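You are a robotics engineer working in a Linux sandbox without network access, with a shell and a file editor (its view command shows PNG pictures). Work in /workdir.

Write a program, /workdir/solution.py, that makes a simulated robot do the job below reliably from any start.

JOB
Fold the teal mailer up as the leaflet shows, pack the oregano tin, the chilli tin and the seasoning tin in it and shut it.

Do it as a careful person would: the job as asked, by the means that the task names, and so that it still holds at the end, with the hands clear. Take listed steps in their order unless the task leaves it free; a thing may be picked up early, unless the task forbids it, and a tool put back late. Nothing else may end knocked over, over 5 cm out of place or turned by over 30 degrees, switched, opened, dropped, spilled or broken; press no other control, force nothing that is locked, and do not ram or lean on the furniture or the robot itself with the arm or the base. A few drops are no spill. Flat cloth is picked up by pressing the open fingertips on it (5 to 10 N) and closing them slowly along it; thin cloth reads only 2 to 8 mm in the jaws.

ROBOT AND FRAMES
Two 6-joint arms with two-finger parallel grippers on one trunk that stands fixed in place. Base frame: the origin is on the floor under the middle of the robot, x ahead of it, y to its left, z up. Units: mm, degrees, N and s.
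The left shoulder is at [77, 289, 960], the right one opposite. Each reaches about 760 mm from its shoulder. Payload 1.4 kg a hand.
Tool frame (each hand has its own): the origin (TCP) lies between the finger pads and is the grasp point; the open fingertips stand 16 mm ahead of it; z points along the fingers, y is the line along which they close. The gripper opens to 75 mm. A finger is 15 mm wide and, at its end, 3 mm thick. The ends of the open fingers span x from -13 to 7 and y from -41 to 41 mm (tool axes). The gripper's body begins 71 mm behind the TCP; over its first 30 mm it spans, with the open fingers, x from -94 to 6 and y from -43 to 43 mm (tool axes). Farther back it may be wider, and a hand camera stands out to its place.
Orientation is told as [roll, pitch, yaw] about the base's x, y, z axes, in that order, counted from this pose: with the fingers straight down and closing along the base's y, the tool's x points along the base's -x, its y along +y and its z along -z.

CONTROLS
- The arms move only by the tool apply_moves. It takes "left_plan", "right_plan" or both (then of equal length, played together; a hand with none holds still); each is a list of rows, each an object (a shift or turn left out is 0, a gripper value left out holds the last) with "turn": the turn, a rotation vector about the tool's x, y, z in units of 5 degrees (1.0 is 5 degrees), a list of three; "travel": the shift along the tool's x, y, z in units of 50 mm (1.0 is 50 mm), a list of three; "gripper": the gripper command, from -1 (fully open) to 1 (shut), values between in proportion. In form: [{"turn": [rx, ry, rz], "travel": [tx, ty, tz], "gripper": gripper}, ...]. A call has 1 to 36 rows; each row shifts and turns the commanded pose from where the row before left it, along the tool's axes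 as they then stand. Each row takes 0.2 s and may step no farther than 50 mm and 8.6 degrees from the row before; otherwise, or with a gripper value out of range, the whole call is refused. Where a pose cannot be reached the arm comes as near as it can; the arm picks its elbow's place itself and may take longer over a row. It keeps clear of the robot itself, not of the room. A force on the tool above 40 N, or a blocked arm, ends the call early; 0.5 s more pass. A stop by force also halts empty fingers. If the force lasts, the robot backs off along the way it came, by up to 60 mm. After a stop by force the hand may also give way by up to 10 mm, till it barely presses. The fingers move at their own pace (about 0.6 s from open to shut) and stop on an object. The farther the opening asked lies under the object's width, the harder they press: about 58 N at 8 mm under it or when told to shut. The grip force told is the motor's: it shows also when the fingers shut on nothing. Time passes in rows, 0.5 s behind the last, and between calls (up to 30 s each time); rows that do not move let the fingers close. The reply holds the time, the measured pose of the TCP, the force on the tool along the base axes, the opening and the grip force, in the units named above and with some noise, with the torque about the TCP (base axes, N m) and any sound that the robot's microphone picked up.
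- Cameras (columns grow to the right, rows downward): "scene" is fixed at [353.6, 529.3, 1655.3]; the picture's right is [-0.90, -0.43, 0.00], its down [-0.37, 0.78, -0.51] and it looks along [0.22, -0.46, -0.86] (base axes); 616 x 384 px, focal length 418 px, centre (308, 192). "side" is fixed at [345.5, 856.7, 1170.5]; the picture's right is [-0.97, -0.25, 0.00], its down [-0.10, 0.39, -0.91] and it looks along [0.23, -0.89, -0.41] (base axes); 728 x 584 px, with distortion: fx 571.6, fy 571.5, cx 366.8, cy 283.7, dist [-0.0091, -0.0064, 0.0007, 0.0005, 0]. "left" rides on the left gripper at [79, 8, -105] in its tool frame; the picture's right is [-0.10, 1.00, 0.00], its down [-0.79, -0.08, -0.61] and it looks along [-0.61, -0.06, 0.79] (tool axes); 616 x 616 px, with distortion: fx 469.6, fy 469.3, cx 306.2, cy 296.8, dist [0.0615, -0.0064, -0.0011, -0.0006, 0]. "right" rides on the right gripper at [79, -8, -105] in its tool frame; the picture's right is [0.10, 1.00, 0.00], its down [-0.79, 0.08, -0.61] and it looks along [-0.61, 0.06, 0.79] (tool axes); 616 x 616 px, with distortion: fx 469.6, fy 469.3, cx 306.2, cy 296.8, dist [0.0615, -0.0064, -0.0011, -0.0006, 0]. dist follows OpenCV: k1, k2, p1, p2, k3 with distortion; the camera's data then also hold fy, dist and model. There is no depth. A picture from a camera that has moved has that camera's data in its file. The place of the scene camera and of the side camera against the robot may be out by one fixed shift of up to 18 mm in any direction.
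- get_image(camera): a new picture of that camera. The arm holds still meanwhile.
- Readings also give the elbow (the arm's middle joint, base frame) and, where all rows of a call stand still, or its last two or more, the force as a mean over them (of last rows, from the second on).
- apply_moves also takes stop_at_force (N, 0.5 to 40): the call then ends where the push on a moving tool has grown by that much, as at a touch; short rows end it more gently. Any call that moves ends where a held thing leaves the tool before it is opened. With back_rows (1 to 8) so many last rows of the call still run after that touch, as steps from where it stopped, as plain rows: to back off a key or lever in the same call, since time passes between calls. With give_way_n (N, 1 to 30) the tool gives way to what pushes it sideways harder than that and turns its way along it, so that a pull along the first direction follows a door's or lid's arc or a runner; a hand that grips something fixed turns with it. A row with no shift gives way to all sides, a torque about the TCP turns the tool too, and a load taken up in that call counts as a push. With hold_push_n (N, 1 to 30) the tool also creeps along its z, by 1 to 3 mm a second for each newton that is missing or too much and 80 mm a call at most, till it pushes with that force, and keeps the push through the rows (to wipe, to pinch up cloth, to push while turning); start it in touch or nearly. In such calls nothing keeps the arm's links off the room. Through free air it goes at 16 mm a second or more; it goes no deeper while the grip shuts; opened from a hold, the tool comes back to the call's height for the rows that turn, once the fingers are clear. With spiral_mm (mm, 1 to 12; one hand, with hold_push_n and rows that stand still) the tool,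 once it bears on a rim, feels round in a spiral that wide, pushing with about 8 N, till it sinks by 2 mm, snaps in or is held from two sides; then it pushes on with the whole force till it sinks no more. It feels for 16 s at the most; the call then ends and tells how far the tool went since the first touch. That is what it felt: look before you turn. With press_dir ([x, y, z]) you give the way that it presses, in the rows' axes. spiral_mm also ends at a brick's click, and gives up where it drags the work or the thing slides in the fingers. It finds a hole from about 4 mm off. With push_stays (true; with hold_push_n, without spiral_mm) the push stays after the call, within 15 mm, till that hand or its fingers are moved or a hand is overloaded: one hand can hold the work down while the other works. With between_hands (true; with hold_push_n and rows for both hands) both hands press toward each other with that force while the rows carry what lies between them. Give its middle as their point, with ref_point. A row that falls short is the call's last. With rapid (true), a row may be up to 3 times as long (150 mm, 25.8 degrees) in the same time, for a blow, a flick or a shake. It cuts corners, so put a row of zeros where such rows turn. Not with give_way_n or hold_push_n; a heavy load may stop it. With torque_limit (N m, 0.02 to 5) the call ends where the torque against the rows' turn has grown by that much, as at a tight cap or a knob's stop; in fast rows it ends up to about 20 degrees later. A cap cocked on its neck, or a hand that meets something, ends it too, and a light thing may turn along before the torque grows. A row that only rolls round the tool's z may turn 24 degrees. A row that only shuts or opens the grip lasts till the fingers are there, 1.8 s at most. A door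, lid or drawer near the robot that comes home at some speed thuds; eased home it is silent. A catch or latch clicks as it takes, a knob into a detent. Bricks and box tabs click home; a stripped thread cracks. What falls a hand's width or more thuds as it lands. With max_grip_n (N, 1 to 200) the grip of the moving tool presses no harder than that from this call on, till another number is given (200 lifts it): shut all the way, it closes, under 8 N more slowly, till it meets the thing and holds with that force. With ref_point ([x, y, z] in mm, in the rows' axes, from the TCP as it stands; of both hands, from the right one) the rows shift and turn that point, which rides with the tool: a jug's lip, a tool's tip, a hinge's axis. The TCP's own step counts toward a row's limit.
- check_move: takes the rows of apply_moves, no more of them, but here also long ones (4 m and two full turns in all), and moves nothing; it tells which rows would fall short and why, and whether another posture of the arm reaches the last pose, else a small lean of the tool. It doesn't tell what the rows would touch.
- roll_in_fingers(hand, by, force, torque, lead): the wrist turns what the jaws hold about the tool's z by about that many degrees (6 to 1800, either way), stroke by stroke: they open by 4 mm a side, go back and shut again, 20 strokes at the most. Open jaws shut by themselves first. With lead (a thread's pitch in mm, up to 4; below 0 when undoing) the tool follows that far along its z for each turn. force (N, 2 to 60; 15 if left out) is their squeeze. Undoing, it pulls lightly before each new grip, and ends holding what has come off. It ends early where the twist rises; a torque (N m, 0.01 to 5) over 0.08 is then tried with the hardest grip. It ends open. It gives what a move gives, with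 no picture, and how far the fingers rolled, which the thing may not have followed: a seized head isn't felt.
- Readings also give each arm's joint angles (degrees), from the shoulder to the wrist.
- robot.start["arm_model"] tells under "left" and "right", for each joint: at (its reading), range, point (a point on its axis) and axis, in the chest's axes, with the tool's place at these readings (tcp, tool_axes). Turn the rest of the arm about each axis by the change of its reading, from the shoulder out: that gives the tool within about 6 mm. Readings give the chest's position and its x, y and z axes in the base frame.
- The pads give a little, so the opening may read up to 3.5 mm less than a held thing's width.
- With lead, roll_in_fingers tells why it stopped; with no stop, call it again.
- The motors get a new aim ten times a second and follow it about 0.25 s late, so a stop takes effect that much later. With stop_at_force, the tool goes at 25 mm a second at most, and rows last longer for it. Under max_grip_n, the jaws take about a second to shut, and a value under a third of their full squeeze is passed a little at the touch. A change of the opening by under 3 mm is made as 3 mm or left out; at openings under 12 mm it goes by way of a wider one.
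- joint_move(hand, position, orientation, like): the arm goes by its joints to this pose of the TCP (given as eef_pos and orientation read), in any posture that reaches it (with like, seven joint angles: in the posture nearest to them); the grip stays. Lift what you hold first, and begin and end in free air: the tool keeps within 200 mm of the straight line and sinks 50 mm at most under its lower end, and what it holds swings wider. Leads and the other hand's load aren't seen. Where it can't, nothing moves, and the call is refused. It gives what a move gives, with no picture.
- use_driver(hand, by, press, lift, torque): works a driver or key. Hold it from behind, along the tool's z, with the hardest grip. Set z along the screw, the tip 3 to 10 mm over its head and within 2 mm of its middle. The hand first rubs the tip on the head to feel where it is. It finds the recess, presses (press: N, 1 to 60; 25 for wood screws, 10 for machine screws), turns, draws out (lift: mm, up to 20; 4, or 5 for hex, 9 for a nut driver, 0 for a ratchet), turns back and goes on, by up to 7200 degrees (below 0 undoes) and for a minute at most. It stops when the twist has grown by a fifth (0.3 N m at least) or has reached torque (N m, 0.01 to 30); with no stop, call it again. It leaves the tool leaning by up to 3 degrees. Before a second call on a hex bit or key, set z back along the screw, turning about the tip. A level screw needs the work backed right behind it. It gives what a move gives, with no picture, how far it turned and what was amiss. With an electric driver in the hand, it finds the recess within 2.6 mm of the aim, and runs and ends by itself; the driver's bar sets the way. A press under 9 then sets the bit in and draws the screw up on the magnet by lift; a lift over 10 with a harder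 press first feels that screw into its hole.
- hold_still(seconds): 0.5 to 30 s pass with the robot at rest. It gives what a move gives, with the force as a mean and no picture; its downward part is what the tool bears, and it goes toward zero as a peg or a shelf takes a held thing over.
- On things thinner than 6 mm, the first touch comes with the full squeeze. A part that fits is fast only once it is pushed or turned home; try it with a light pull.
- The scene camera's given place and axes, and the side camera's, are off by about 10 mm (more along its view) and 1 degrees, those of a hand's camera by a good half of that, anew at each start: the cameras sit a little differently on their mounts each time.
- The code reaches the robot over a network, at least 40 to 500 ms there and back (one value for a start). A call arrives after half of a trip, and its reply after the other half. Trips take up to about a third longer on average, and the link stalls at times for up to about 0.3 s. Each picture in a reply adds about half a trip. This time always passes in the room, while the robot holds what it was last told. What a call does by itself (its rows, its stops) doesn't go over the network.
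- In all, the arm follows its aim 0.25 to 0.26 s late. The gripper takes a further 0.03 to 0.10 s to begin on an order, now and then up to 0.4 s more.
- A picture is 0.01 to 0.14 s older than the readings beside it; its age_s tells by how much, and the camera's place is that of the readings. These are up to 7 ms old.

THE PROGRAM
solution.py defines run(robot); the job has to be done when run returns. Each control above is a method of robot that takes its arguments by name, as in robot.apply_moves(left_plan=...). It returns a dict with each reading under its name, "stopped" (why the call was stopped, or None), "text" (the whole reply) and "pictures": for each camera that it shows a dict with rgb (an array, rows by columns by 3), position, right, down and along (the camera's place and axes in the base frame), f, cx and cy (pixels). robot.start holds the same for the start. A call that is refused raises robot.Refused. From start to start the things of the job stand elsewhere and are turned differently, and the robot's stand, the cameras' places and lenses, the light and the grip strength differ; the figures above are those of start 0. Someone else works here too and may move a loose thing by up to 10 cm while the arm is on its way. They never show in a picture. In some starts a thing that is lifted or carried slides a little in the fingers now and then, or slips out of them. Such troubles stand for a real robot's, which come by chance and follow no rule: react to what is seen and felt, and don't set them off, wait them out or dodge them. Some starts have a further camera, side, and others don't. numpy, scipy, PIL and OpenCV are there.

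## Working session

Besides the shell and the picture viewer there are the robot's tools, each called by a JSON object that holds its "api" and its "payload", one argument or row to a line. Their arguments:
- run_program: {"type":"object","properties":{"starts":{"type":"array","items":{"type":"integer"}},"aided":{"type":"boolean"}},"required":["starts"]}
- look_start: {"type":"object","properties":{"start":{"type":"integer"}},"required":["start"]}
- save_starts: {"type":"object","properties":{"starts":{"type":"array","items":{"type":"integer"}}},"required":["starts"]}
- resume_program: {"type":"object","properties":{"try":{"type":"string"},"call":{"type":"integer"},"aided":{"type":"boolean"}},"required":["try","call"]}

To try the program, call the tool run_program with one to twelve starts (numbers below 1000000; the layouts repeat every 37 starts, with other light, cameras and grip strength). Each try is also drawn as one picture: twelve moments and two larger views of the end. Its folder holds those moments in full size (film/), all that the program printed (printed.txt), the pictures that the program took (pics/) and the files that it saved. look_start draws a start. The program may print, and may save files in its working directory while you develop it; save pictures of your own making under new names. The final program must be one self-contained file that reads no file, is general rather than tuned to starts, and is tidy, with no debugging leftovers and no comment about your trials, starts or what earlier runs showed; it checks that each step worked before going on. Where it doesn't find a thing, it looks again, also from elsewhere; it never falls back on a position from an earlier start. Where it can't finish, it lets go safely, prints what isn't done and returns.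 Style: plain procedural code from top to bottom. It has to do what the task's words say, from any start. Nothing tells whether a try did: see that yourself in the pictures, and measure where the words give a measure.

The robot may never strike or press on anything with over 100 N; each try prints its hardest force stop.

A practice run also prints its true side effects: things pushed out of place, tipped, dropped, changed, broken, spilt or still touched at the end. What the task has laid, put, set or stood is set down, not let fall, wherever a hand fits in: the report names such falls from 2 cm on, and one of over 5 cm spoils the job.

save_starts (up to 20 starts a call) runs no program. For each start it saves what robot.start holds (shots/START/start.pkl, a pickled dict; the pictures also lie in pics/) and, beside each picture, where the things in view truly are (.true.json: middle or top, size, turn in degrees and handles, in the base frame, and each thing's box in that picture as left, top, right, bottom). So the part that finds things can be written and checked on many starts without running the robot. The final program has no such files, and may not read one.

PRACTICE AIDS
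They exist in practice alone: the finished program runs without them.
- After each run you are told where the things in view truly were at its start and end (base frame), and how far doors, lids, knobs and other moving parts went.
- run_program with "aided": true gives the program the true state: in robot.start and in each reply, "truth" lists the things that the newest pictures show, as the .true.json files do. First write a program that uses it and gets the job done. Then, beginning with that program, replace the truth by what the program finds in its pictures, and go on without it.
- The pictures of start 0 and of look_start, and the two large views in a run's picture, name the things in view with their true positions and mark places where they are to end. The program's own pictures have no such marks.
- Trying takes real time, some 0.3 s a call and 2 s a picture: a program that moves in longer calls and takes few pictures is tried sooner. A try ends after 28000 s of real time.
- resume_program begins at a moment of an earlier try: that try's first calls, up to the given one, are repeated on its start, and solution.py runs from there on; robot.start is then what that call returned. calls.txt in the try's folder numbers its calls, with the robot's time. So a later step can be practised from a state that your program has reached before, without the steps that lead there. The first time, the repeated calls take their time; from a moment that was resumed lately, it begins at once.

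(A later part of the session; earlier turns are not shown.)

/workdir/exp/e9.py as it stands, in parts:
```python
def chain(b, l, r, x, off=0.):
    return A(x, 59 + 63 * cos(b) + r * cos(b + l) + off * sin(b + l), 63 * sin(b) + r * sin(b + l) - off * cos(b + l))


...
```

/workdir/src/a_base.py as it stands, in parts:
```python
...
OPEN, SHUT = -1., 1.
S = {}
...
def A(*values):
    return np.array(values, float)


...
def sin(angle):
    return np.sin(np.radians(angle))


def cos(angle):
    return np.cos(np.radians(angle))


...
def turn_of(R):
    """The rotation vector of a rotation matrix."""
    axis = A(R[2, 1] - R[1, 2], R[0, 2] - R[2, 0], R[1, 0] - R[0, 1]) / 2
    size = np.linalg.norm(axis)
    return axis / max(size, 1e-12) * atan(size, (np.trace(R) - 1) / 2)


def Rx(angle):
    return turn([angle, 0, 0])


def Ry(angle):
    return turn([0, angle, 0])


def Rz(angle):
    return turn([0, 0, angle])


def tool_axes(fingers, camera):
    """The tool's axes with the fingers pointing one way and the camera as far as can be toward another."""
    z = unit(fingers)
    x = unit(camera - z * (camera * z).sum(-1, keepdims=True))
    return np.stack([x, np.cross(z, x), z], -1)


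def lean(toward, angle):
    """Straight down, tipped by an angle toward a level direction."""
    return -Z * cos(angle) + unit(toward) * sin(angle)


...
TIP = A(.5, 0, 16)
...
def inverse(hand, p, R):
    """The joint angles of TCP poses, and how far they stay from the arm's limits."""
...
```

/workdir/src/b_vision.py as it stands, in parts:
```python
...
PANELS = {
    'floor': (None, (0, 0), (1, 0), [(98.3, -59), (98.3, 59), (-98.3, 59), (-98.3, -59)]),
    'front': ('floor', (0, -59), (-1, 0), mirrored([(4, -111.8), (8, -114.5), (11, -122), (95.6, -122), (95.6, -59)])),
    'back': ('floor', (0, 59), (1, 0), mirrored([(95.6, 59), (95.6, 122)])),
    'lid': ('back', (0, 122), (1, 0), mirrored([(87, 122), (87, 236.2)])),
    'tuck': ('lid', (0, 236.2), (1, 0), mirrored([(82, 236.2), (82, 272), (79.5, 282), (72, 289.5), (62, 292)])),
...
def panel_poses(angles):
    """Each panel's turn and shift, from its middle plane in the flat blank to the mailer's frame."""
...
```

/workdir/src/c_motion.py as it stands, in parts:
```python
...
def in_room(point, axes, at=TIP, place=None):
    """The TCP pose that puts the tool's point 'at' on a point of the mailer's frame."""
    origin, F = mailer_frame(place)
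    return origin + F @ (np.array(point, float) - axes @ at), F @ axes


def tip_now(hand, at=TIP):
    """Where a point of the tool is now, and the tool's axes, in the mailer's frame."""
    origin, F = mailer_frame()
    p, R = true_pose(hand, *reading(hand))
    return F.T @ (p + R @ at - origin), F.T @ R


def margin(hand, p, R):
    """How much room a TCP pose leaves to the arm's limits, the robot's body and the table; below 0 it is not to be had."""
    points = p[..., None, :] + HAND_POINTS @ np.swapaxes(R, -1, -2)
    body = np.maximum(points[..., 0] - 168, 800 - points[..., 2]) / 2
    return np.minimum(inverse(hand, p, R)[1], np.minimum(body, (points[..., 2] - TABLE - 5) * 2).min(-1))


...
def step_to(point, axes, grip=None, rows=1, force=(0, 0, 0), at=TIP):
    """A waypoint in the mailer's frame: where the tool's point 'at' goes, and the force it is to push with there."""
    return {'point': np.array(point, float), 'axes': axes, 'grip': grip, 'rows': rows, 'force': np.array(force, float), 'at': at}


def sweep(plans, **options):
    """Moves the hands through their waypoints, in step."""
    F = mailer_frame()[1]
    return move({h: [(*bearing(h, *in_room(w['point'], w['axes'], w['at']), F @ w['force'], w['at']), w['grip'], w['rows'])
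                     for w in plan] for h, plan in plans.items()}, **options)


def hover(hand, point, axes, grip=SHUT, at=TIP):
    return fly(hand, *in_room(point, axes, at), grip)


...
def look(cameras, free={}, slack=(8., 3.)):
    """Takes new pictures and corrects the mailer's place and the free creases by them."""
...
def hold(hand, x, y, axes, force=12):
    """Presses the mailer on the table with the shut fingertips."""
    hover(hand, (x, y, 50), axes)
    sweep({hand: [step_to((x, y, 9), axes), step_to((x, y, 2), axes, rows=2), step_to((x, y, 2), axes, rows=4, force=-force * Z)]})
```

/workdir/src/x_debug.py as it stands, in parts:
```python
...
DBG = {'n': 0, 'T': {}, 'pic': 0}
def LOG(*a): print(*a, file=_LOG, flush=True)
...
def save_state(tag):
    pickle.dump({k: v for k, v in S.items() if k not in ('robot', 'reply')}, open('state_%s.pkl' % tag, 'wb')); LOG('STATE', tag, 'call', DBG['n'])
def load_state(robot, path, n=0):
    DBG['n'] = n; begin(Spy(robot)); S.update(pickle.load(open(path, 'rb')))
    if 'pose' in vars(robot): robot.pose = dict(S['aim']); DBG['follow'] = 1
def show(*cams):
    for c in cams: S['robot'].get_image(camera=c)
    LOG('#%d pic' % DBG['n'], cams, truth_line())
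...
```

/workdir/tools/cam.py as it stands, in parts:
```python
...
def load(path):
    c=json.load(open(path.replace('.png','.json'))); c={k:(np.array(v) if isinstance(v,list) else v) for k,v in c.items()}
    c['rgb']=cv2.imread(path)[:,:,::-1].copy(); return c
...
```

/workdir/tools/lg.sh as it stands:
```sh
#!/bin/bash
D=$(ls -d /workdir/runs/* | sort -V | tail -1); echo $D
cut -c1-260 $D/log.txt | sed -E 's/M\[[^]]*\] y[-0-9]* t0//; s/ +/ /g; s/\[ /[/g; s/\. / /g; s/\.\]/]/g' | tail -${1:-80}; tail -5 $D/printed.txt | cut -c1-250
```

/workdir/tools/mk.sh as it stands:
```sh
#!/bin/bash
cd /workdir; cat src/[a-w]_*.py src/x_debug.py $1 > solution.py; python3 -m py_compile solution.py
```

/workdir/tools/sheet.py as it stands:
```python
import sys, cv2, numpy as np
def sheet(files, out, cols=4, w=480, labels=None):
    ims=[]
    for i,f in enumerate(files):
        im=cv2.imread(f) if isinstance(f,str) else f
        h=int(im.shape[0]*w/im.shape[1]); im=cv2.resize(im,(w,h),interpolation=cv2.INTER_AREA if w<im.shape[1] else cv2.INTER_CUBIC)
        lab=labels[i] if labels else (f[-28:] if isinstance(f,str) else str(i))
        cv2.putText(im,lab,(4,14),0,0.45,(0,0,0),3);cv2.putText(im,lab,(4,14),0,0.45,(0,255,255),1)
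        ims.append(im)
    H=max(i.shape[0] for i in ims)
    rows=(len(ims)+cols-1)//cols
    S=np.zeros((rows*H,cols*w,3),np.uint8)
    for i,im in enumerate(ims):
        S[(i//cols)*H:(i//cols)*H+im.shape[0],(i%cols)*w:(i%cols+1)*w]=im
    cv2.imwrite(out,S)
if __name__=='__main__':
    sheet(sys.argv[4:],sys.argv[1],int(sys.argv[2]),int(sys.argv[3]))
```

```bash
cd /workdir && tools/lg.sh
```

```text
/workdir/runs/025_start12
--- -1.0 6 5
#84 look 97/103 moved [-0.2 -1.1 -0.3] sd [1.6 1.3 0.3] | 
load: t-1.5 n-0.8 up-1.0 | 0.0 0.0 0.0 | rot [-0.4 -0.8 0.1]
3: t-2.0 n-0.5 up-0.3 | 2.7 1.9 0.1 | rot [0.4 -1 0.2]
5: t-2.1 n-0.6 up-0.4 | 4.8 3.5 0.6 | rot [-0.1 -1.1 0.2]
7: t-2.4 n-0.8 up0.1 | 6.4 4.9 0.8 | rot [0.6 -1.2 0.2]
9: t-2.3 n-0.8 up-0.3 | 8.5 6.6 1.0 | rot [0.1 -1.6 0.1]
11: t-1.2 n-14.6 up40.9 | 0.2 -0.3 1.2 | rot [17.5 -2.6 -0.3]
--- -1.0 14 5
#93 look 105/111 moved [-0.1 2.1 0.2] sd [1.6 1.2 0.3] | 
load: t-0.9 n-2.8 up-1.0 | 0.2 -0.3 0.0 | rot [-0.4 -0.7 0.2]
3: t-0.8 n-2.7 up-0.3 | 3.1 2.1 0.3 | rot [-0.4 -0.7 0 ]
5: t-1.5 n-2.6 up-0.0 | 4.7 3.5 0.3 | rot [0 -1.1 0.2]
7: t-1.5 n-2.6 up-0.5 | 6.9 5.2 0.5 | rot [-0.3 -1.3 0.2]
9: t-1.4 n-2.6 up0.1 | 8.5 6.4 0.9 | rot [0.2 -1.4 -0.1]
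11: t1.0 n-13.9 up40.9 | 0.3 -0.5 1.2 | rot [17.8 -2.3 0 ]
--- -1.0 6 9
#102 look 100/103 moved [0.3 -1.3 -0.3] sd [1.6 1.3 0.3] | 
load: t-2.1 n-2.9 up-1.3 | 0.3 -0.5 0.1 | rot [-0.6 -1.2 -0 ]
3: t-2.6 n-2.5 up-0.7 | 2.6 2.1 0.3 | rot [0.5 -0.9 -0.1]
5: t-3.7 n-3.1 up-0.7 | 4.4 3.6 0.4 | rot [0.2 -1.2 -0.2]
7: t-3.8 n-3.1 up-0.5 | 6.1 5.4 0.5 | rot [-0.2 -1.4 -0.2]
9: t-3.6 n-3.1 up-0.0 | 8.0 6.9 0.6 | rot [0 -1.3 0.1]
11: t-4.0 n-3.2 up-0.1 | 9.8 8.9 0.6 | rot [-0.3 -1.7 0.2]
13: t-3.6 n-3.4 up-0.1 | 11.5 10.4 0.6 | rot [-0.4 -1.6 -0.1]
15: t-4.1 n-3.2 up0.5 | 13.3 12.0 1.9 | rot [-0.3 -3 0.3]
18: t-3.9 n-3.4 up1.0 | 16.1 13.9 2.7 | rot [0 -3.6 0.3]
21: t-1.9 n-42.3 up65.7 | 1.4 0.5 1.0 | rot [28.8 -4.8 0.2]
STATE a call 113
```

```bash
cd /workdir
cat tools/env.py; cat tools/mock.py; cat tools/sides.py
cat > tools/clear.py <<'E'
# offline clearance helpers; exec after env.py
def hand_cloud(width=0.):
    P = []; tag = []
    for h in (0, 4, 8, 14, 20, 30, 42, 55, 70, 78):
        x0 = np.interp(h, [0, 30, 55, 70, 78], [-5, -26, -45, -70, -93]); th = np.interp(h, [0, 28, 72, 85], [2, 6.5, 14, 28])
        for x in np.linspace(x0, 6, int((6 - x0) / 8) + 2):
            for s in (1, -1):
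                for y in (width / 2, min(width / 2 + th, max(43, width / 2 + 4))): P.append((x, s * y, 16 - h)); tag.append('tip' if h < 15 else 'finger')
    for h in (84, 105):
        for x in np.linspace(-94, 6, 9):
            for y in np.linspace(-43, 43, 7): P.append((x, y, 16 - h)); tag.append('rail')
    for h in np.arange(110, 231, 15):
        for a in range(0, 360, 30): P.append((-44 + 31 * cos(a), 31 * sin(a), 16 - h)); tag.append('cyl')
    for x in (70, 88, 106):
        for y in (-27, 0, 27):
            for h in (112, 135, 158): P.append((x, y, 16 - h)); tag.append('cam')
    for x in (15, 35, 55): P.append((x, 0, -130)); tag.append('cam')
    return np.array(P), np.array(tag)
def cloud(point, axes, width=0., at=TIP):
    P, tag = hand_cloud(width); return (P - at) @ axes.T + point, tag
def to_panels(P, angles):
    out = {}
    for name, (R, t) in panel_poses(angles).items():
        L = (P - t) @ R; o = np.float32(PANELS[name][3])
        d2 = np.array([max(0, -cv2.pointPolygonTest(o, (float(a), float(b)), True)) for a, b in L[:, :2]])
        out[name] = np.hypot(d2, L[:, 2]) - 1.45
    return out
def clash(point, axes, angles, width=0., at=TIP, skip=('tip',), under=8):
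    P, tag = cloud(point, axes, width, at); keep = ~np.isin(tag, skip); res = []
    for name, d in to_panels(P[keep], angles).items():
        if d.min() < under: res.append('%s-%s %.0f' % (name, tag[keep][d.argmin()], d.min()))
    if P[keep, 2].min() < under: res.append('table %.0f' % P[keep, 2].min())
    return ', '.join(res)
def between(a, b):
    (P, t), (Q, u) = cloud(*a), cloud(*b); d = np.linalg.norm(P[:, None] - Q[None], axis=2); i, j = np.unravel_index(d.argmin(), d.shape)
    return '%s-%s %.0f' % (t[i], u[j], d.min())
def marg(hand, point, axes, at=TIP, place=None):
    return float(margin(hand, *in_room(point, axes, at, place)))
E
```

```text
import runpy,os,numpy as np
os.makedirs('/tmp/mock',exist_ok=True); os.chdir('/tmp/mock')
G=runpy.run_path('/workdir/solution.py'); G=G['run'].__globals__
globals().update(G)
"""usage: mock.py START  -- runs solution.py against a kinematic stand-in (no physics) to catch crashes"""
import sys,os,pickle,runpy,copy,numpy as np,cv2
os.makedirs('/tmp/mock',exist_ok=True); os.chdir('/tmp/mock')
G=runpy.run_path('/workdir/solution.py'); G=G['run'].__globals__
s=int(sys.argv[1]); st=pickle.load(open(f'/workdir/shots/{s}/start.pkl','rb')); T=pickle.load(open('/workdir/an/layouts.pkl','rb'))[s]
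from scipy.spatial.transform import Rotation as Rot
class Robot:
    class Refused(Exception): pass
    def __init__(self):
        self.start=st; self.pose={h:G['reading'](h,st) for h in G['HANDS']}; self.t=0; self.w={h:75. for h in self.pose}; self.n=0
        self.mount={h:(R.T@(G['camera_pose'](st['pictures'][h])[0]-p),R.T@G['camera_pose'](st['pictures'][h])[1]) for h,(p,R) in self.pose.items()}
        self.place=np.array([*T['teal mailer']['centre'][:2],T['teal mailer']['yaw']]); self.angles={}
    def reply(self,text=''):
        r={'stopped':None,'text':text,'time':self.t,'pictures':{}}
        for h,(p,R) in self.pose.items():
            r[h+'_eef_pos']=p.tolist(); r[h+'_orientation']=Rot.from_matrix(R@np.diag([-1.,1,-1])).as_euler('xyz',degrees=True).tolist()
            r[h+'_force']=[0,0,0]; r[h+'_width']=self.w[h]; r[h+'_grasp_force']=0
        return r
    def apply_moves(self,left_plan=None,right_plan=None,**k):
        self.n+=1
        for h,plan in (('left',left_plan),('right',right_plan)):
            if not plan: continue
            assert 1<=len(plan)<=36; p,R=self.pose[h]; worst=(99,)
            for i,row in enumerate(plan):
                t=np.array(row.get('travel',[0,0,0]))*50; v=np.array(row.get('turn',[0,0,0]))*5
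                assert np.linalg.norm(t)<=50 and np.linalg.norm(v)<=8.6,(t,v)
                p=p+R@t; R=R@G['turn'](v); worst=min(worst,(round(float(G['margin'](h,p,R)),1),i,G['inverse'](h,p,R)[0].round().tolist(),p.round().tolist()))
                if 'gripper' in row: self.w[h]=(1-row['gripper'])*37.5
            if worst[0]<2: print('call',self.n,h,'margin',worst)
            self.pose[h]=(p,R)
        self.t+=.2*len(left_plan or right_plan)+.5
        return self.reply()
    def hold_still(self,seconds): self.t+=seconds; return self.reply()
    def get_image(self,camera):
        self.n+=1; pic={k:v for k,v in st['pictures'][camera].items()}
        if camera in self.pose:
            p,R=self.pose[camera]; ax=R@self.mount[camera][1]; pic.update(position=p+R@self.mount[camera][0],right=ax[:,0],down=ax[:,1],along=ax[:,2])
        eye,ax=G['camera_pose'](pic); im=np.full(pic['rgb'].shape,(215,185,140),np.uint8)
        place,angles=(G['S']['place'],G['S']['angles']) if G['DBG'].get('follow') else (self.place,self.angles)
        o,F=G['mailer_frame'](place)
        for n,(R,t) in G['panel_poses'](angles).items():
            O=np.array(G['PANELS'][n][3],float); O=np.concatenate([np.linspace(a,b,8,endpoint=False) for a,b in zip(O,np.roll(O,-1,0))])
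            C=((np.c_[O,np.full(len(O),1.45)]@R.T+t)@F.T+o-eye)@ax; C=C[C[:,2]>20]
            if len(C)>2: cv2.fillPoly(im,[np.int32(np.clip(G['pixels'](pic,C),-3000,3000)*16)],(70,180,185),cv2.LINE_AA,4)
        pic['rgb']=im; return {'pictures':{camera:pic},'text':'','stopped':None}
r=Robot(); G['run'](r); print('sim time',r.t,'calls',r.n)
import sys,glob,cv2; sys.path.insert(0,'/workdir/tools')
from sheet import sheet
D=sorted(glob.glob('/workdir/runs/*'))[-1]
x0,y0,x1,y1=map(int,sys.argv[1:5]); n=int(sys.argv[5]) if len(sys.argv)>5 else 12; pat=sys.argv[6] if len(sys.argv)>6 else 'side'
fs=[f for f in sorted(glob.glob(D+'/pics/*%s.png'%pat)) if '/000_' not in f][-n:]
sheet([cv2.imread(f)[y0:y1,x0:x1] for f in fs],'/workdir/view/a.png',4 if n<=12 else 5,400 if n<=12 else 360,[f[-12:] for f in fs])
```

```bash
cd /workdir && cat > /tmp/p1.py <<'E'
exec(open('/workdir/tools/env.py').read()); exec(open('/workdir/tools/clear.py').read())
import pickle
S.update(pickle.load(open('/workdir/runs/025_start12/state_a.pkl','rb'))); print(S['place'])
H=(A(-20,-20,3), tool_axes(lean(A(.15,1,0),45),X))
for cam in (X,-X):
    print('cam',cam)
    for b,l,r,x,a in ((1,0,115,-104,42),(1,0,85,-104,42),(12,8,82,-106,42),(25,17,80,-108,42),(40,28,70,-108,45),(50,30,35,-90,45),(60,25,0,-70,45),(75,20,-5,-70,45),(90,15,-5,-70,45),(110,15,-5,-70,35),(130,10,-8,-70,25),(150,-20,-8,-70,10),(165,-45,-10,-70,0),(176,-60,-10,-70,0)):
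        p=chain(b,l,r,x,3) if r>0 else A(x,59+(63+r)*cos(b)+3*sin(b),(63+r)*sin(b)-3*cos(b))
        p[2]=max(p[2],0)
        R=tool_axes(lean(-Y,a),cam); ang={'back':b,'lid':l}
        print(b,l,r,a,p.round(),'m%.0f'%marg('left',p,R),inverse('left',*in_room(p,R))[0].round(),'|',clash(p,R,ang),'|',between((p,R),H),'|',clash(*H,ang,under=3))
E
python3 /tmp/p1.py
```

```text
[400.5 148.8 -18.3]
cam [1. 0. 0.]
1 0 115 42 [-104.  237.    0.] m1 [-37.  58.  86.  72.  68. 117.] |  | tip-tip 264 | 
1 0 85 42 [-104.  207.    0.] m-1 [-34.  54.  95.  66.  66. 119.] | wing L-finger 6 | tip-tip 235 | 
12 8 82 42 [-106.  199.   38.] m-2 [-34.  47.  98.  70.  66. 120.] | wing L-finger -1 | tip-tip 231 | 
25 17 80 42 [-108.  178.   78.] m-4 [-32.  38. 103.  74.  65. 122.] | wing L-finger 1 | tip-rail 218 | 
40 28 70 45 [-108.  136.  104.] m-6 [-28.  32. 109.  75.  61. 124.] | wing L-finger 5 | tip-rail 177 | 
50 30 35 45 [-90. 109.  82.] m-12 [-22.  33. 113.  67.  57. 130.] |  | tip-rail 150 | 
60 25 0 45 [-70.  93.  53.] m-16 [-18.  38. 113.  60.  55. 134.] |  | tip-tip 127 | 
75 20 -5 45 [-70.  77.  55.] m-19 [-15.  35. 116.  57.  54. 137.] |  | tip-tip 113 | 
90 15 -5 45 [-70.  62.  58.] m-22 [-13.  33. 119.  55.  53. 140.] |  | tip-finger 101 | 
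110 15 -5 35 [-70.  42.  56.] m-34 [ -5.  24. 127.  44.  58. 152.] |  | tip-finger 82 | 
130 10 -8 25 [-70.  26.  44.] m-46 [  4.  19. 133.  35.  66. 164.] |  | tip-finger 63 | 
150 -20 -8 10 [-70.  13.  30.] m-60 [ 17.  16. 137.  27.  80. 178.] |  | rail-rail 43 | lid-rail -0, wing L-rail -0
165 -45 -10 0 [-70.   9.  17.] m-56 [  25.   18.  138.   24.   90. -174.] |  | rail-rail 16 | lid-rail -0, wing L-rail -1
176 -60 -10 0 [-70.   6.   7.] m-55 [  25.   20.  138.   22.   90. -173.] | lid-rail 6, wing L-rail 6 | rail-rail 8 | lid-rail -1, wing L-rail -1
cam [-1. -0. -0.]
1 0 115 42 [-104.  237.    0.] m7 [-28.  69.  63.  81.  62. -54.] | tuck-finger 6 | tip-tip 264 | 
1 0 85 42 [-104.  207.    0.] m14 [-25.  63.  74.  74.  61. -52.] | lid-finger 6, wing L-finger 6 | tip-tip 235 | 
12 8 82 42 [-106.  199.   38.] m11 [-24.  57.  77.  77.  60. -51.] | lid-finger -1, tuck-finger 3, wing L-finger -1 | tip-tip 231 | 
25 17 80 42 [-108.  178.   78.] m9 [-22.  49.  83.  79.  59. -49.] | lid-finger -1, tuck-finger -1, wing L-finger 1 | tip-rail 218 | 
40 28 70 45 [-108.  136.  104.] m9 [-18.  42.  89.  79.  55. -46.] | lid-finger 5, tuck-rail 2, wing L-finger 5 | tip-rail 177 | 
50 30 35 45 [-90. 109.  82.] m16 [-13.  44.  92.  72.  53. -41.] |  | tip-rail 150 | 
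60 25 0 45 [-70.  93.  53.] m22 [-10.  49.  91.  66.  51. -37.] |  | tip-tip 127 | 
75 20 -5 45 [-70.  77.  55.] m24 [ -8.  46.  94.  64.  51. -35.] |  | tip-tip 113 | 
90 15 -5 45 [-70.  62.  58.] m27 [ -6.  45.  96.  61.  50. -32.] |  | tip-finger 101 | 
110 15 -5 35 [-70.  42.  56.] m37 [  1.  37. 105.  51.  57. -21.] |  | tip-finger 82 | 
130 10 -8 25 [-70.  26.  44.] m43 [  7.  33. 110.  42.  65. -12.] |  | tip-finger 63 | 
150 -20 -8 10 [-70.  13.  30.] m36 [ 17.  30. 114.  36.  80.  -1.] |  | rail-rail 43 | lid-rail -0, wing L-rail -0
165 -45 -10 0 [-70.   9.  17.] m32 [ 23.  32. 114.  34.  90.   5.] |  | rail-rail 16 | lid-rail -0, wing L-rail -1
176 -60 -10 0 [-70.   6.   7.] m32 [ 23.  34. 115.  32.  90.   5.] | lid-rail 6 | rail-rail 9 | lid-rail -1, wing L-rail -1
```

```bash
cd /workdir && cat > exp/e10.py <<'E'


def chain(b, l, r, x, off=0.):
    return A(x, 59 + 63 * cos(b) + r * cos(b + l) + off * sin(b + l), 63 * sin(b) + r * sin(b + l) - off * cos(b + l))


def wall(b, r, x, off=3.):
    return A(x, 59 + r * cos(b) + off * sin(b), 1.45 + r * sin(b) - off * cos(b))


def run(robot):
    load_state(robot, '/workdir/runs/025_start12/state_a.pkl', 113)
    R = lambda a: tool_axes(lean(-Y, a), -X)
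    hover('left', (-104, 245, 50), R(42)); look(['left'], {'back': 2, 'lid': 2}); show('side')
    sweep({'left': [step_to((-104, 240, 8), R(42)), step_to((-104, 238, 1), R(42), rows=3, force=-2 * Z), step_to((-104, 208, 1), R(42), rows=6, force=-2 * Z - 2 * Y)]})
    for b, l, r, x in ((12, 8, 82, -106), (25, 17, 80, -106), (38, 26, 65, -100), (50, 30, 30, -85)):
        sweep({'left': [step_to(chain(b, l, r, x, 3), R(44), rows=3)]})
    show('side')
    for b, a in ((62, 45), (75, 45), (90, 45), (110, 38), (125, 32), (140, 26), (152, 22), (164, 20), (176, 20)):
        n = A(0, -sin(b), cos(b))
        sweep({'left': [step_to(wall(b, 52, -70), R(a), rows=3, force=2.5 * n)]}); LOG('   aim', b, wall(b, 52, -70))
        if b in (90, 125, 152, 176): show('side')
    save_state('a')
    for b, a in ((150, 22), (125, 32), (100, 40), (80, 45), (60, 45)):
        sweep({'left': [step_to(wall(b, 52, -70), R(a), rows=3)]})
    sweep({'left': [step_to(wall(60, 52, -70, 30), R(45), rows=3)]}); show('side')
    save_state('b')
E
tools/mk.sh exp/e10.py && python3 tools/mock.py 12
```

```text
call 1 left margin (-0.2, 5, [-28.0, 65.0, 57.0, 88.0, 62.0, -55.0], [397.0, 425.0, 800.0])
sim time 25.300000000000008 calls 29
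```

```bash
cd /workdir && sed -i 's/hover(.left., (-104, 245, 50), R(42))/hover("left", (-104, 245, 45), R(36))/' exp/e10.py && tools/mk.sh exp/e10.py && python3 tools/mock.py 12
```

```text
sim time 25.300000000000008 calls 29
```

{"api": "resume_program", "payload": {
  "try": "runs/025_start12",
  "call": 113,
  "aided": true
}}

```text
start 12: the program ran to its end; ended at 263 s after 29 calls; force stops 0; side effects: gift is still touched; gift flap is still touched; picture: runs/026_start12/film.png
truly, at the start (base frame, mm): teal mailer middle [379.0, 58.0, 741.0], turned -66.0 degrees; oregano tin middle [316.0, -319.0, 753.0], turned -66.0 degrees; teal mailer inside top [383.0, 60.0, 743.0], turned -66.0 degrees; chilli tin middle [390.0, -296.0, 753.0], turned -83.0 degrees; seasoning tin middle [465.0, -273.0, 753.0], turned -69.0 degrees; teal mailer front wall middle [297.0, 21.0, 741.0], turned to 0.0 degrees (shut 90.0, open 0.0); teal mailer left front ear middle [248.0, 132.0, 741.0], turned to -0.0 degrees (shut 90.0, open 0.0); teal mailer left outer wall middle [326.0, 177.0, 741.0], turned to -0.0 degrees (shut 90.0, open 0.0); teal mailer right front ear middle [348.0, -89.0, 741.0], turned to -0.0 degrees (shut 90.0, open 0.0); teal mailer left wall top middle [312.0, 209.0, 741.0], turned to 0.0 degrees (shut 90.0, open 0.0); narrow packing tray middle [390.0, -296.0, 745.0], turned -73.0 degrees; teal mailer right outer wall middle [433.0, -60.0, 741.0], turned to -0.0 degrees (shut 90.0, open 0.0); teal mailer back wall middle [462.0, 96.0, 741.0], turned to -0.0 degrees (shut 90.0, open 0.0); teal mailer left inner wall middle [297.0, 240.0, 741.0], turned to 0.0 degrees (shut 90.0, open 0.0); teal mailer left back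 ear middle [411.0, 206.0, 741.0], turned to 0.0 degrees (shut 90.0, open 0.0); teal mailer right wall top middle [447.0, -92.0, 741.0], turned to 0.0 degrees (shut 90.0, open 0.0)
truly, at the end (base frame, mm): teal mailer middle [426.0, 121.0, 742.0], turned -20.0 degrees; oregano tin middle [316.0, -319.0, 753.0], turned -66.0 degrees; teal mailer inside top [427.0, 125.0, 743.0], turned -20.0 degrees; chilli tin middle [390.0, -296.0, 753.0], turned -83.0 degrees; seasoning tin middle [465.0, -273.0, 753.0], turned -69.0 degrees; teal mailer left lid wing middle [364.0, 275.0, 800.0], turned to -3.3 degrees (shut 90.0, open 0.0); teal mailer front wall middle [396.0, 36.0, 742.0], turned to 0.2 degrees (shut 90.0, open 0.0); teal mailer left outer wall middle [304.0, 165.0, 742.0], turned to 0.2 degrees (shut 90.0, open 0.0); teal mailer tuck flap middle [477.0, 263.0, 857.0], turned to -86.7 degrees (shut 90.0, open 0.0); teal mailer left front ear middle [282.0, 78.0, 742.0], turned to 0.0 degrees (shut 90.0, open 0.0); teal mailer lid middle [467.0, 236.0, 799.0], turned to 89.5 degrees (shut 90.0, open 0.0); teal mailer back wall middle [457.0, 206.0, 741.0], turned to -0.0 degrees (shut 90.0, open 0.0); teal mailer left back ear middle [342.0, 246.0, 742.0], turned to 0.1 degrees (shut 90.0, open 0.0); teal mailer left wall top middle [271.0, 177.0, 742.0], turned to -0.0 degrees (shut 90.0, open 0.0); teal mailer right outer wall middle [548.0, 77.0, 742.0], turned to 0.0 degrees (shut 90.0, open 0.0); teal mailer right front ear middle [510.0, -4.0, 742.0], turned to 0.0 degrees (shut 90.0, open 0.0)
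truly, parts that move: teal mailer front wall turns from 90 (shut) to 0 (open) degrees: 0 at the start, 0 to 0.2 on the way, 0.2 at the end; teal mailer left front ear turns from 90 (shut) to 0 (open) degrees: -0 at the start, -0 to -0 on the way, 0 at the end; teal mailer left outer wall turns from 90 (shut) to 0 (open) degrees: -0 at the start, -0 to 0.2 on the way, 0.2 at the end; teal mailer right front ear turns from 90 (shut) to 0 (open) degrees: -0 at the start, -0 to -0 on the way, 0 at the end; teal mailer left wall top turns from 90 (shut) to 0 (open) degrees: 0 at the start, 0 to 0 on the way, -0 at the end; teal mailer right outer wall turns from 90 (shut) to 0 (open) degrees: -0 at the start, -0 to 0.2 on the way, 0 at the end; teal mailer back wall turns from 90 (shut) to 0 (open) degrees: -0 at the start, -0 to 17.5 on the way, -0 at the end; teal mailer left inner wall turns from 90 (shut) to 0 (open) degrees: 0 at the start, 0 to 0 on the way, -0 at the end
```

```bash
cd /workdir && tools/lg.sh; python3 tools/sides.py 200 40 560 370 8
```

```text
/workdir/runs/026_start12
#114 t228 L[-99.9 242.9 46.8] F[-7 -8 1] w0 | 
#115 look 130/176 moved [0.3 0.1 0.1] sd [1.9 1.2 0.3] back=1(0.6) lid=1(0.7) | 
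#116 pic ('side',) 
#117 t232 L[-97.5 226.9 -0.1] F[3 14 1] w0 | 
#118 t234 L[-102.5 220.4 26.3] F[-4 0 2] w0 | back=8 lid=5 wL=2 
#119 t235 L[-102.5 206.3 67.1] F[2 12 -2] w0 | back=18 lid=11 tuck=-2 wL=10 
#120 t237 L[-101.2 184.2 90 ] F[-2 13 4] w0 | back=17 lid=27 tuck=-7 wL=23 
#121 t238 L[-94 148.4 87.2] F[-1 15 13] w0 | lid=57 tuck=-19 wL=46 
#122 pic ('side',) lid=57 tuck=-19 wL=46
#123 t240 L[-82.9 70.8 102.1] F[-5 2 17] w0 | lid=92 tuck=-82 wL=37 
 aim 62 [-70 86.1 46 ]
#124 t242 L[-83 48.3 101.2] F[-3 1 13] w0 | lid=104 tuck=-98 wL=37 
 aim 75 [-70 75.4 50.9]
#125 t243 L[-82.6 34 97 ] F[-1 1 11] w0 | lid=112 tuck=-106 wL=37 
 aim 90 [-70 62 53.5]
#126 pic ('side',) lid=112 tuck=-106 wL=37
#127 t245 L[-81.8 25.4 89.2] F[-2 3 11] w0 | lid=116 tuck=-102 wL=35 
 aim 110 [-70 44 51.3]
#128 t246 L[-81.1 9.5 83.2] F[-1 4 14] w0 | back=8 lid=119 tuck=-106 wL=28 
 aim 125 [-70 31.6 45.8]
#129 pic ('side',) back=7 lid=120 tuck=-106 wL=26
#130 t248 L[-80.7 -1.8 68 ] F[-3 1 10] w0 | back=7 lid=129 tuck=-109 wL=14 
 aim 140 [-70 21.1 37.2]
#131 t250 L[-80 -9.7 54.6] F[-4 -1 12] w0 | back=9 lid=136 tuck=-113 wL=4 
 aim 152 [-70 14.5 28.5]
#132 pic ('side',) back=9 lid=136 tuck=-113 wL=2
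#133 t252 L[-79.3 -15.1 45.8] F[-6 -3 12] w0 | back=13 lid=139 tuck=-118 wL=-6 
 aim 164 [-70 9.8 18.7]
#134 t253 L[-79.2 -20.3 39.1] F[-5 -4 14] w0 | back=16 lid=142 tuck=-124 wL=-14 
 aim 176 [-70 7.3 8.1]
#135 pic ('side',) back=16 lid=142 tuck=-124 wL=-15
STATE a call 135
#136 t255 L[-79.2 -7.8 48.5] F[-5 -4 7] w0 | back=5 lid=142 tuck=-113 wL=-19 
#137 t257 L[-79 8.3 67.1] F[-5 -5 7] w0 | lid=133 tuck=-107 wL=-3 
#138 t258 L[-78.9 27 86.1] F[0 -2 9] w0 | lid=120 tuck=-103 wL=-3 
#139 t260 L[-78.3 44.3 97 ] F[-6 -6 12] w0 | lid=109 tuck=-100 wL=-3 
#140 t261 L[-77.9 56.9 100.8] F[-3 -4 15] w0 | lid=102 tuck=-96 wL=-3 
#141 t262 L[-77.1 81.2 103.3] F[-7 -4 21] w0 | lid=90 tuck=-87 wL=-3 
#142 pic ('side',) lid=90 tuck=-87 wL=-3
STATE b call 142
```

View /workdir/view/a.png

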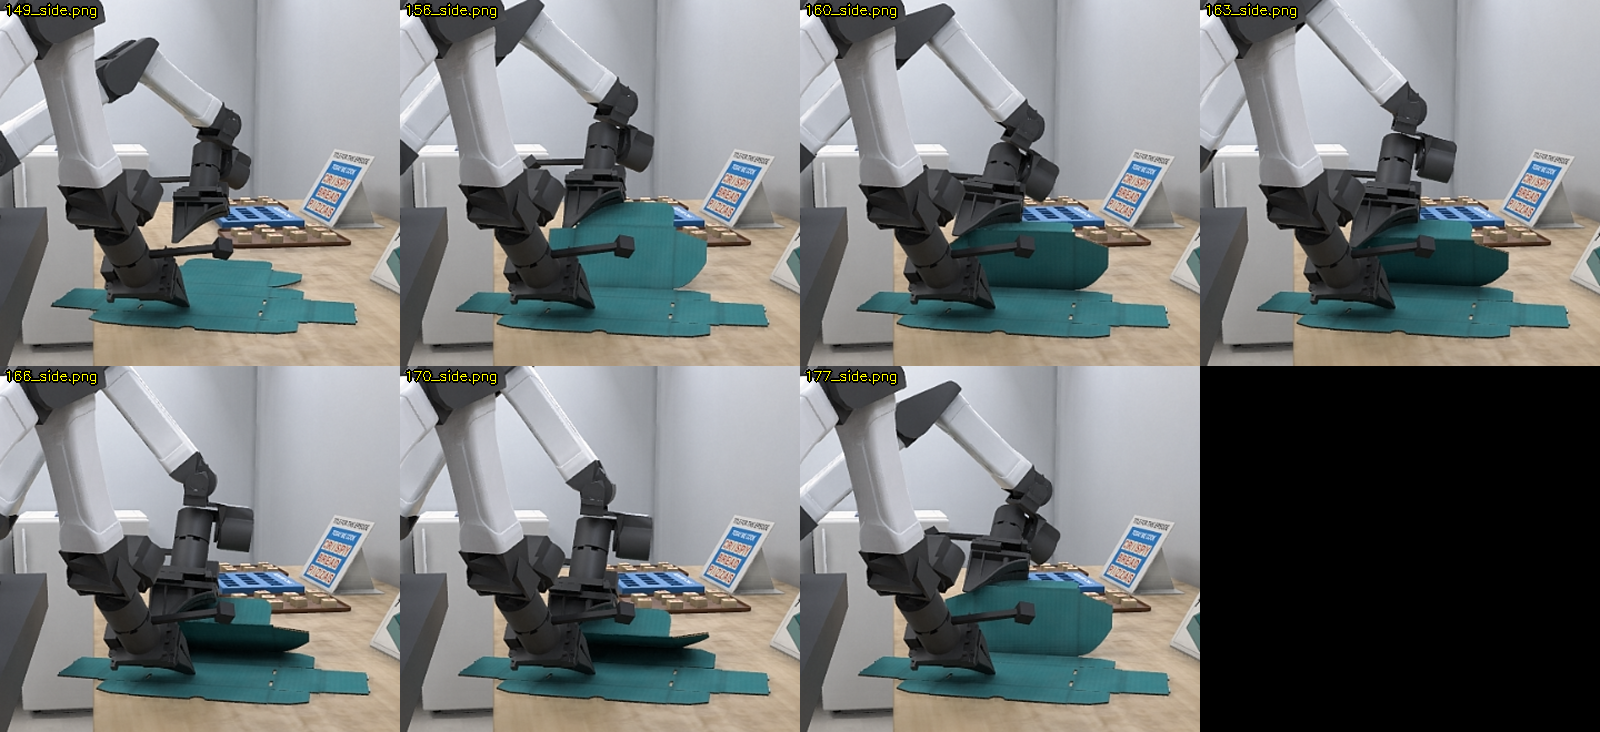

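```bash
cd /workdir
cat > exp/e11.py <<'E'


def run(robot):
    load_state(robot, '/workdir/runs/022_start12/state_placed.pkl', 77); DBG['quiet'] = 1
    H = tool_axes(lean(-Y, 40), -X); hp = A(30, 25, 2)
    hold('left', *hp[:2], H, 16)
    n = -Y; e = A(40, -122, 0); hinge = A(40, -59, 0)
    def note(tag):
        a = DBG['T']['front']['now']
        p, Rn = tip_now('right', at); R_, t_ = panel_poses({'front': a})['front']
        d = R_.T @ (p - (R_ @ (e - 1.45 * Z) + t_))
        LOG('%s: t%.1f n%.1f up%.1f | %.1f' % (tag, d[0], d @ n, d[2], a), '| rot', turn_of(R_.T @ Rn @ R.T), 'holder', tip_now('left')[0], S['reply']['right_force'])
        return d[2] < 6
    for grip, a, f in ((OPEN, 6, 10), (OPEN, 6, 15), (OPEN, 20, 15)):
        LOG('---', grip, a, f)
        R = tool_axes(lean(-n, a), -X); at = TIP if grip == SHUT else TIP + A(0, 38.5 * np.sign(R[:, 1] @ n), 0)
        hover('right', e + 8 * n + 45 * Z, R, grip, at); look(['right']); hp = tip_now('left')[0]
        sweep({'right': [step_to(e + 8 * n + 8 * Z, R, at=at), step_to(e + 8 * n, R, rows=3, force=-2 * Z, at=at), step_to(e + 2 * n, R, rows=3, force=-2 * Z - 3 * n, at=at)]}); note('touch')
        sweep({'right': [step_to(e + 2 * n, R, rows=5, force=-2 * Z - f * n, at=at)], 'left': [step_to(hp, H, force=-16 * Z + (f - 3) * n)]}); note('load')
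        for b in (2, 4, 7, 10, 13, 17, 21, 26, 32):
            T = Rx(-b)
            sweep({'right': [step_to(hinge + T @ (e + 2 * n - hinge), T @ R, rows=2, force=T @ (-f * n + min(b / 4, 2) * Z), at=at)]})
            if not note(b): break
        sweep({'right': [step_to(hinge + T @ (e + 2 * n - hinge), T @ R, rows=4, at=at), step_to(hinge + T @ (e + 25 * n - hinge), R, rows=3, at=at)], 'left': [step_to(hp, H, force=-16 * Z)]}); note('rest')
        if DBG['T']['front']['now'] > 4: break
    show('side'); save_state('a')
E
tools/mk.sh exp/e11.py && sed -i "s/^r=Robot(); G\['run'\](r)/import collections; G['DBG']['T']=collections.defaultdict(lambda: {'now':0,'n':0})\nr=Robot(); G['run'](r)/" tools/mock.py && python3 tools/mock.py 12
```

```text
call 2 left margin (-28.1, 7, [5.0, 67.0, 71.0, 49.0, 56.0, -19.0], [450.0, 183.0, 705.0])
call 6 left margin (-129.4, 4, [5.0, 74.0, 71.0, 46.0, 53.0, -21.0], [430.0, 180.0, 661.0])
call 8 left margin (-128.7, 0, [4.0, 74.0, 71.0, 46.0, 54.0, -21.0], [434.0, 185.0, 660.0])
call 12 left margin (-227.8, 4, [4.0, 82.0, 68.0, 45.0, 50.0, -23.0], [411.0, 183.0, 617.0])
call 14 left margin (-226.6, 0, [3.0, 82.0, 68.0, 44.0, 52.0, -24.0], [417.0, 191.0, 615.0])
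call 18 left margin (-323.7, 4, [2.0, 91.0, 63.0, 44.0, 51.0, -26.0], [402.0, 201.0, 569.0])
call 20 left margin (-322.1, 0, [1.0, 91.0, 63.0, 43.0, 52.0, -26.0], [409.0, 208.0, 568.0])
sim time 28.700000000000003 calls 21
```

```bash
cd /workdir && sed -i "s/hp = tip_now('left')\[0\]$/hp = A(*tip_now('left')[0][:2], 2)/" exp/e11.py && tools/mk.sh exp/e11.py && python3 tools/mock.py 12 | tail -3
```

```text
call 18 left margin (-30.5, 4, [2.0, 68.0, 72.0, 57.0, 51.0, -26.0], [426.0, 198.0, 716.0])
call 20 left margin (-29.7, 0, [1.0, 68.0, 71.0, 56.0, 52.0, -26.0], [431.0, 206.0, 714.0])
sim time 28.700000000000003 calls 21
```

{"api": "resume_program", "payload": {
  "try": "runs/022_start12",
  "call": 77,
  "aided": true
}}

```text
start 12: the program ran to its end; ended at 209 s after 21 calls; force stops 0; side effects: gift is still touched; picture: runs/027_start12/film.png
truly, at the start (base frame, mm): teal mailer middle [379.0, 58.0, 741.0], turned -66.0 degrees; oregano tin middle [316.0, -319.0, 753.0], turned -66.0 degrees; teal mailer inside top [383.0, 60.0, 743.0], turned -66.0 degrees; chilli tin middle [390.0, -296.0, 753.0], turned -83.0 degrees; seasoning tin middle [465.0, -273.0, 753.0], turned -69.0 degrees; teal mailer front wall middle [297.0, 21.0, 741.0], turned to 0.0 degrees (shut 90.0, open 0.0); teal mailer left front ear middle [248.0, 132.0, 741.0], turned to -0.0 degrees (shut 90.0, open 0.0); teal mailer left outer wall middle [326.0, 177.0, 741.0], turned to -0.0 degrees (shut 90.0, open 0.0); teal mailer right front ear middle [348.0, -89.0, 741.0], turned to -0.0 degrees (shut 90.0, open 0.0); teal mailer left wall top middle [312.0, 209.0, 741.0], turned to 0.0 degrees (shut 90.0, open 0.0); narrow packing tray middle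 [390.0, -296.0, 745.0], turned -73.0 degrees; teal mailer right outer wall middle [433.0, -60.0, 741.0], turned to -0.0 degrees (shut 90.0, open 0.0); teal mailer back wall middle [462.0, 96.0, 741.0], turned to -0.0 degrees (shut 90.0, open 0.0); teal mailer left inner wall middle [297.0, 240.0, 741.0], turned to 0.0 degrees (shut 90.0, open 0.0); teal mailer left back ear middle [411.0, 206.0, 741.0], turned to 0.0 degrees (shut 90.0, open 0.0); teal mailer right wall top middle [447.0, -92.0, 741.0], turned to 0.0 degrees (shut 90.0, open 0.0)
truly, at the end (base frame, mm): teal mailer middle [405.0, 134.0, 741.0], turned -18.0 degrees; oregano tin middle [316.0, -319.0, 753.0], turned -66.0 degrees; teal mailer inside top [406.0, 138.0, 743.0], turned -18.0 degrees; chilli tin middle [390.0, -296.0, 753.0], turned -83.0 degrees; seasoning tin middle [465.0, -273.0, 753.0], turned -69.0 degrees; teal mailer front wall middle [378.0, 48.0, 741.0], turned to 0.0 degrees (shut 90.0, open 0.0); teal mailer back wall middle [433.0, 220.0, 741.0], turned to -0.0 degrees (shut 90.0, open 0.0); teal mailer right front ear middle [494.0, 12.0, 742.0], turned to 0.0 degrees (shut 90.0, open 0.0); teal mailer right outer wall middle [529.0, 95.0, 742.0], turned to 0.0 degrees (shut 90.0, open 0.0); teal mailer right back ear middle [548.0, 182.0, 742.0], turned to 0.0 degrees (shut 90.0, open 0.0); teal mailer right wall top middle [562.0, 84.0, 742.0], turned to -0.0 degrees (shut 90.0, open 0.0); teal mailer left outer wall middle [281.0, 173.0, 742.0], turned to 0.0 degrees (shut 90.0, open 0.0); teal mailer lid middle [459.0, 305.0, 742.0], turned to 0.0 degrees (shut 90.0, open 0.0); teal mailer left front ear middle [263.0, 85.0, 742.0], turned to 0.0 degrees (shut 90.0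, open 0.0); teal mailer left back ear middle [317.0, 255.0, 742.0], turned to 0.0 degrees (shut 90.0, open 0.0); teal mailer right inner wall middle [595.0, 74.0, 742.0], turned to 0.0 degrees (shut 90.0, open 0.0)
truly, parts that move: teal mailer front wall turns from 90 (shut) to 0 (open) degrees: 0 at the start, 0 to 0.1 on the way, 0 at the end; teal mailer left front ear turns from 90 (shut) to 0 (open) degrees: -0 at the start, -0 to -0 on the way, 0 at the end; teal mailer left outer wall turns from 90 (shut) to 0 (open) degrees: -0 at the start, -0 to -0 on the way, 0 at the end; teal mailer right front ear turns from 90 (shut) to 0 (open) degrees: -0 at the start, -0 to -0 on the way, 0 at the end; teal mailer left wall top turns from 90 (shut) to 0 (open) degrees: 0 at the start, 0 to 0 on the way, -0 at the end; teal mailer right outer wall turns from 90 (shut) to 0 (open) degrees: -0 at the start, -0 to -0 on the way, 0 at the end; teal mailer back wall turns from 90 (shut) to 0 (open) degrees: -0 at the start, -0 to -0 on the way, -0 at the end; teal mailer left inner wall turns from 90 (shut) to 0 (open) degrees: 0 at the start, 0 to 0 on the way, 0 at the end
```

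```bash
cd /workdir && tools/lg.sh
```

```text
/workdir/runs/027_start12
--- -1.0 6 10
#81 look 105/109 moved [-2.5 -0 0.2] sd [1.3 1.2 0.3] | 
touch: t4.1 n-15.7 up2.0 | -0.0 | rot [3.3 -1.5 0.4] holder [32.3 27.5 -1.6] [-5.9, -6.1, 0.1]
load: t9.1 n-61.3 up11.8 | 0.0 | rot [12.3 -3.9 0.9] holder [31.8 22.8 -1.4] [-4.7, -4.2, 0.0]
2: t10.7 n-68.8 up26.8 | 0.0 | rot [12.5 -4.1 1.1] holder [31.8 22.8 -1.2] [-4.5, -4.2, -0.3]
rest: t-1.7 n25.6 up0.6 | 0.0 | rot [-0.8 -0.2 0.3] holder [32.1 27.2 -1.6] [6.1, 5.5, -0.9]
--- -1.0 6 15
#87 look 100/105 moved [-0.4 -0.6 0.1] sd [1.3 1.2 0.3] | 
touch: t1.7 n-0.5 up-2.6 | 0.0 | rot [0.2 -0.7 0.3] holder [32.5 27.9 -1.6] [-12.0, -11.4, 0.7]
load: t3.0 n-7.1 up-0.5 | 0.0 | rot [1.3 -1.7 0.4] holder [32.7 19.5 -0.4] [9.8, -0.9, -1.9]
2: t9.7 n-71.7 up22.6 | 0.1 | rot [12.9 -4.9 1.5] holder [31.3 13 -0.6] [5.6, 5.4, -3.0]
rest: t-1.9 n25.2 up1.6 | 0.1 | rot [-0.4 -0.2 0.3] holder [31.1 17.9 -1.4] [7.8, 8.1, -2.6]
--- -1.0 20 15
#93 look 105/115 moved [1.7 5.8 1.1] sd [1.3 1.2 0.3] | 
touch: t2.9 n-11.5 up2.8 | 0.0 | rot [2.6 -1.4 0.7] holder [29.6 11.6 -1.4] [-2.3, -2.5, 1.0]
load: t14.5 n-84.9 up41.7 | 0.0 | rot [17.6 -6.3 3 ] holder [25.1 -10.8 -0.5] [8.3, 5.6, -1.9]
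2: t14.6 n-93.7 up56.2 | 0.0 | rot [17.9 -6.7 3 ] holder [25.1 -10.8 -0.6] [5.6, 3.1, -2.9]
rest: t-2.7 n24.5 up-0.3 | 0.0 | rot [-0.6 -0 0 ] holder [25.4 -5 -1.1] [8.1, 6.3, -3.4]
#98 pic ('side',) 
STATE a call 98
```

```bash
cd /workdir
cat > exp/e12.py <<'E'


def run(robot):
    load_state(robot, '/workdir/runs/022_start12/state_placed.pkl', 77); DBG['quiet'] = 1
    H = tool_axes(lean(-Y, 40), -X)
    hold('left', 30, 25, H, 16)
    n = -Y; e = A(40, -122, 0); hinge = A(40, -59, 0)
    for grip, a, roll, yaw, f in ((OPEN, 4, 0, 0, 8), (OPEN, 4, 8, 12, 8), (OPEN, 4, -8, -12, 8), (OPEN, 4, 8, -12, 8), (SHUT, 8, 0, 0, 8), (SHUT, 8, 8, 12, 8), (SHUT, 8, -8, -12, 8),
                                  (OPEN, 12, 0, 0, 8), (OPEN, 4, 0, 0, 12), (SHUT, 2, 0, 0, 8), (SHUT, 8, 0, 90, 8), (SHUT, 8, 0, 45, 8)):
        R = Rz(yaw) @ Ry(roll) @ tool_axes(lean(-n, a), -X)
        if yaw >= 45: R = tool_axes(lean(-n, a), Rz(-yaw) @ -X)
        at = TIP if grip == SHUT else TIP + A(0, 38.5 * np.sign(R[:, 1] @ n), 0)
        corners = np.array([R @ (6, 0, 0), R @ (-5, 0, 0)])
        e2 = e + (4 * n if yaw >= 45 else 0)
        hover('right', e2 + 9 * n + 45 * Z, R, grip, at); look(['right']); hp = A(*tip_now('left')[0][:2], 2)
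        out = []
        def note():
            p = tip_now('right', at)[0]; out.append('n%.0f z%.1f a%.1f' % ((p - e) @ n, p[2], DBG['T']['front']['now'])); return (p - e) @ n > -14
        sweep({'right': [step_to(e2 + 9 * n + 8 * Z, R, at=at), step_to(e2 + 9 * n, R, rows=4, force=-5 * Z, at=at)]}); note()
        sweep({'right': [step_to(e2 + 2 * n, R, rows=8, force=-5 * Z - f * n, at=at)], 'left': [step_to(hp, H, force=-16 * Z + (f - 6) * n)]}); ok = note(); T = np.eye(3)
        for b, up in ((0, 0), (2, 1), (4, 2), (6, 3)) * int(ok):
            T = Rx(-b)
            sweep({'right': [step_to(hinge + T @ (e2 + 2 * n - hinge), T @ R, rows=3, force=T @ (-f * n + up * Z), at=at)]})
            if not note(): break
        sweep({'right': [step_to(e2 + 6 * n + 10 * Z, R, rows=4, at=at), step_to(e2 + 12 * n + 30 * Z, R, rows=2, at=at)], 'left': [step_to(hp, H, force=-16 * Z)]}); note()
        LOG(grip, a, roll, yaw, f, 'A-B y%.1f z%.1f' % tuple((corners[0] - corners[1])[1:]), '|', ' ; '.join(out))
        if DBG['T']['front']['now'] > 1.5: break
    save_state('a')
E
tools/mk.sh exp/e12.py && python3 tools/mock.py 12 | grep -v left | tail
```

```text
call 8 right margin (1.7, 2, [38.0, 74.0, 27.0, 78.0, 81.0, 44.0], [415.0, 53.0, 809.0])
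call 11 right margin (1.4, 7, [40.0, 80.0, 25.0, 64.0, 78.0, 45.0], [436.0, 99.0, 763.0])
call 12 right margin (1.7, 0, [40.0, 79.0, 27.0, 66.0, 79.0, 45.0], [431.0, 88.0, 766.0])
call 53 right margin (-26.7, 12, [37.0, 35.0, 102.0, 33.0, 85.0, 145.0], [401.0, 8.0, 810.0])
call 55 right margin (-26.7, 0, [37.0, 37.0, 104.0, 30.0, 85.0, 145.0], [401.0, 7.0, 792.0])
call 56 right margin (-27.3, 7, [39.0, 42.0, 102.0, 19.0, 83.0, 145.0], [414.0, 42.0, 778.0])
call 57 right margin (-27.2, 0, [38.0, 41.0, 103.0, 21.0, 83.0, 145.0], [411.0, 34.0, 778.0])
call 58 right margin (-19.3, 0, [36.0, 36.0, 103.0, 31.0, 85.0, 137.0], [399.0, 2.0, 797.0])
sim time 88.20000000000005 calls 62
```

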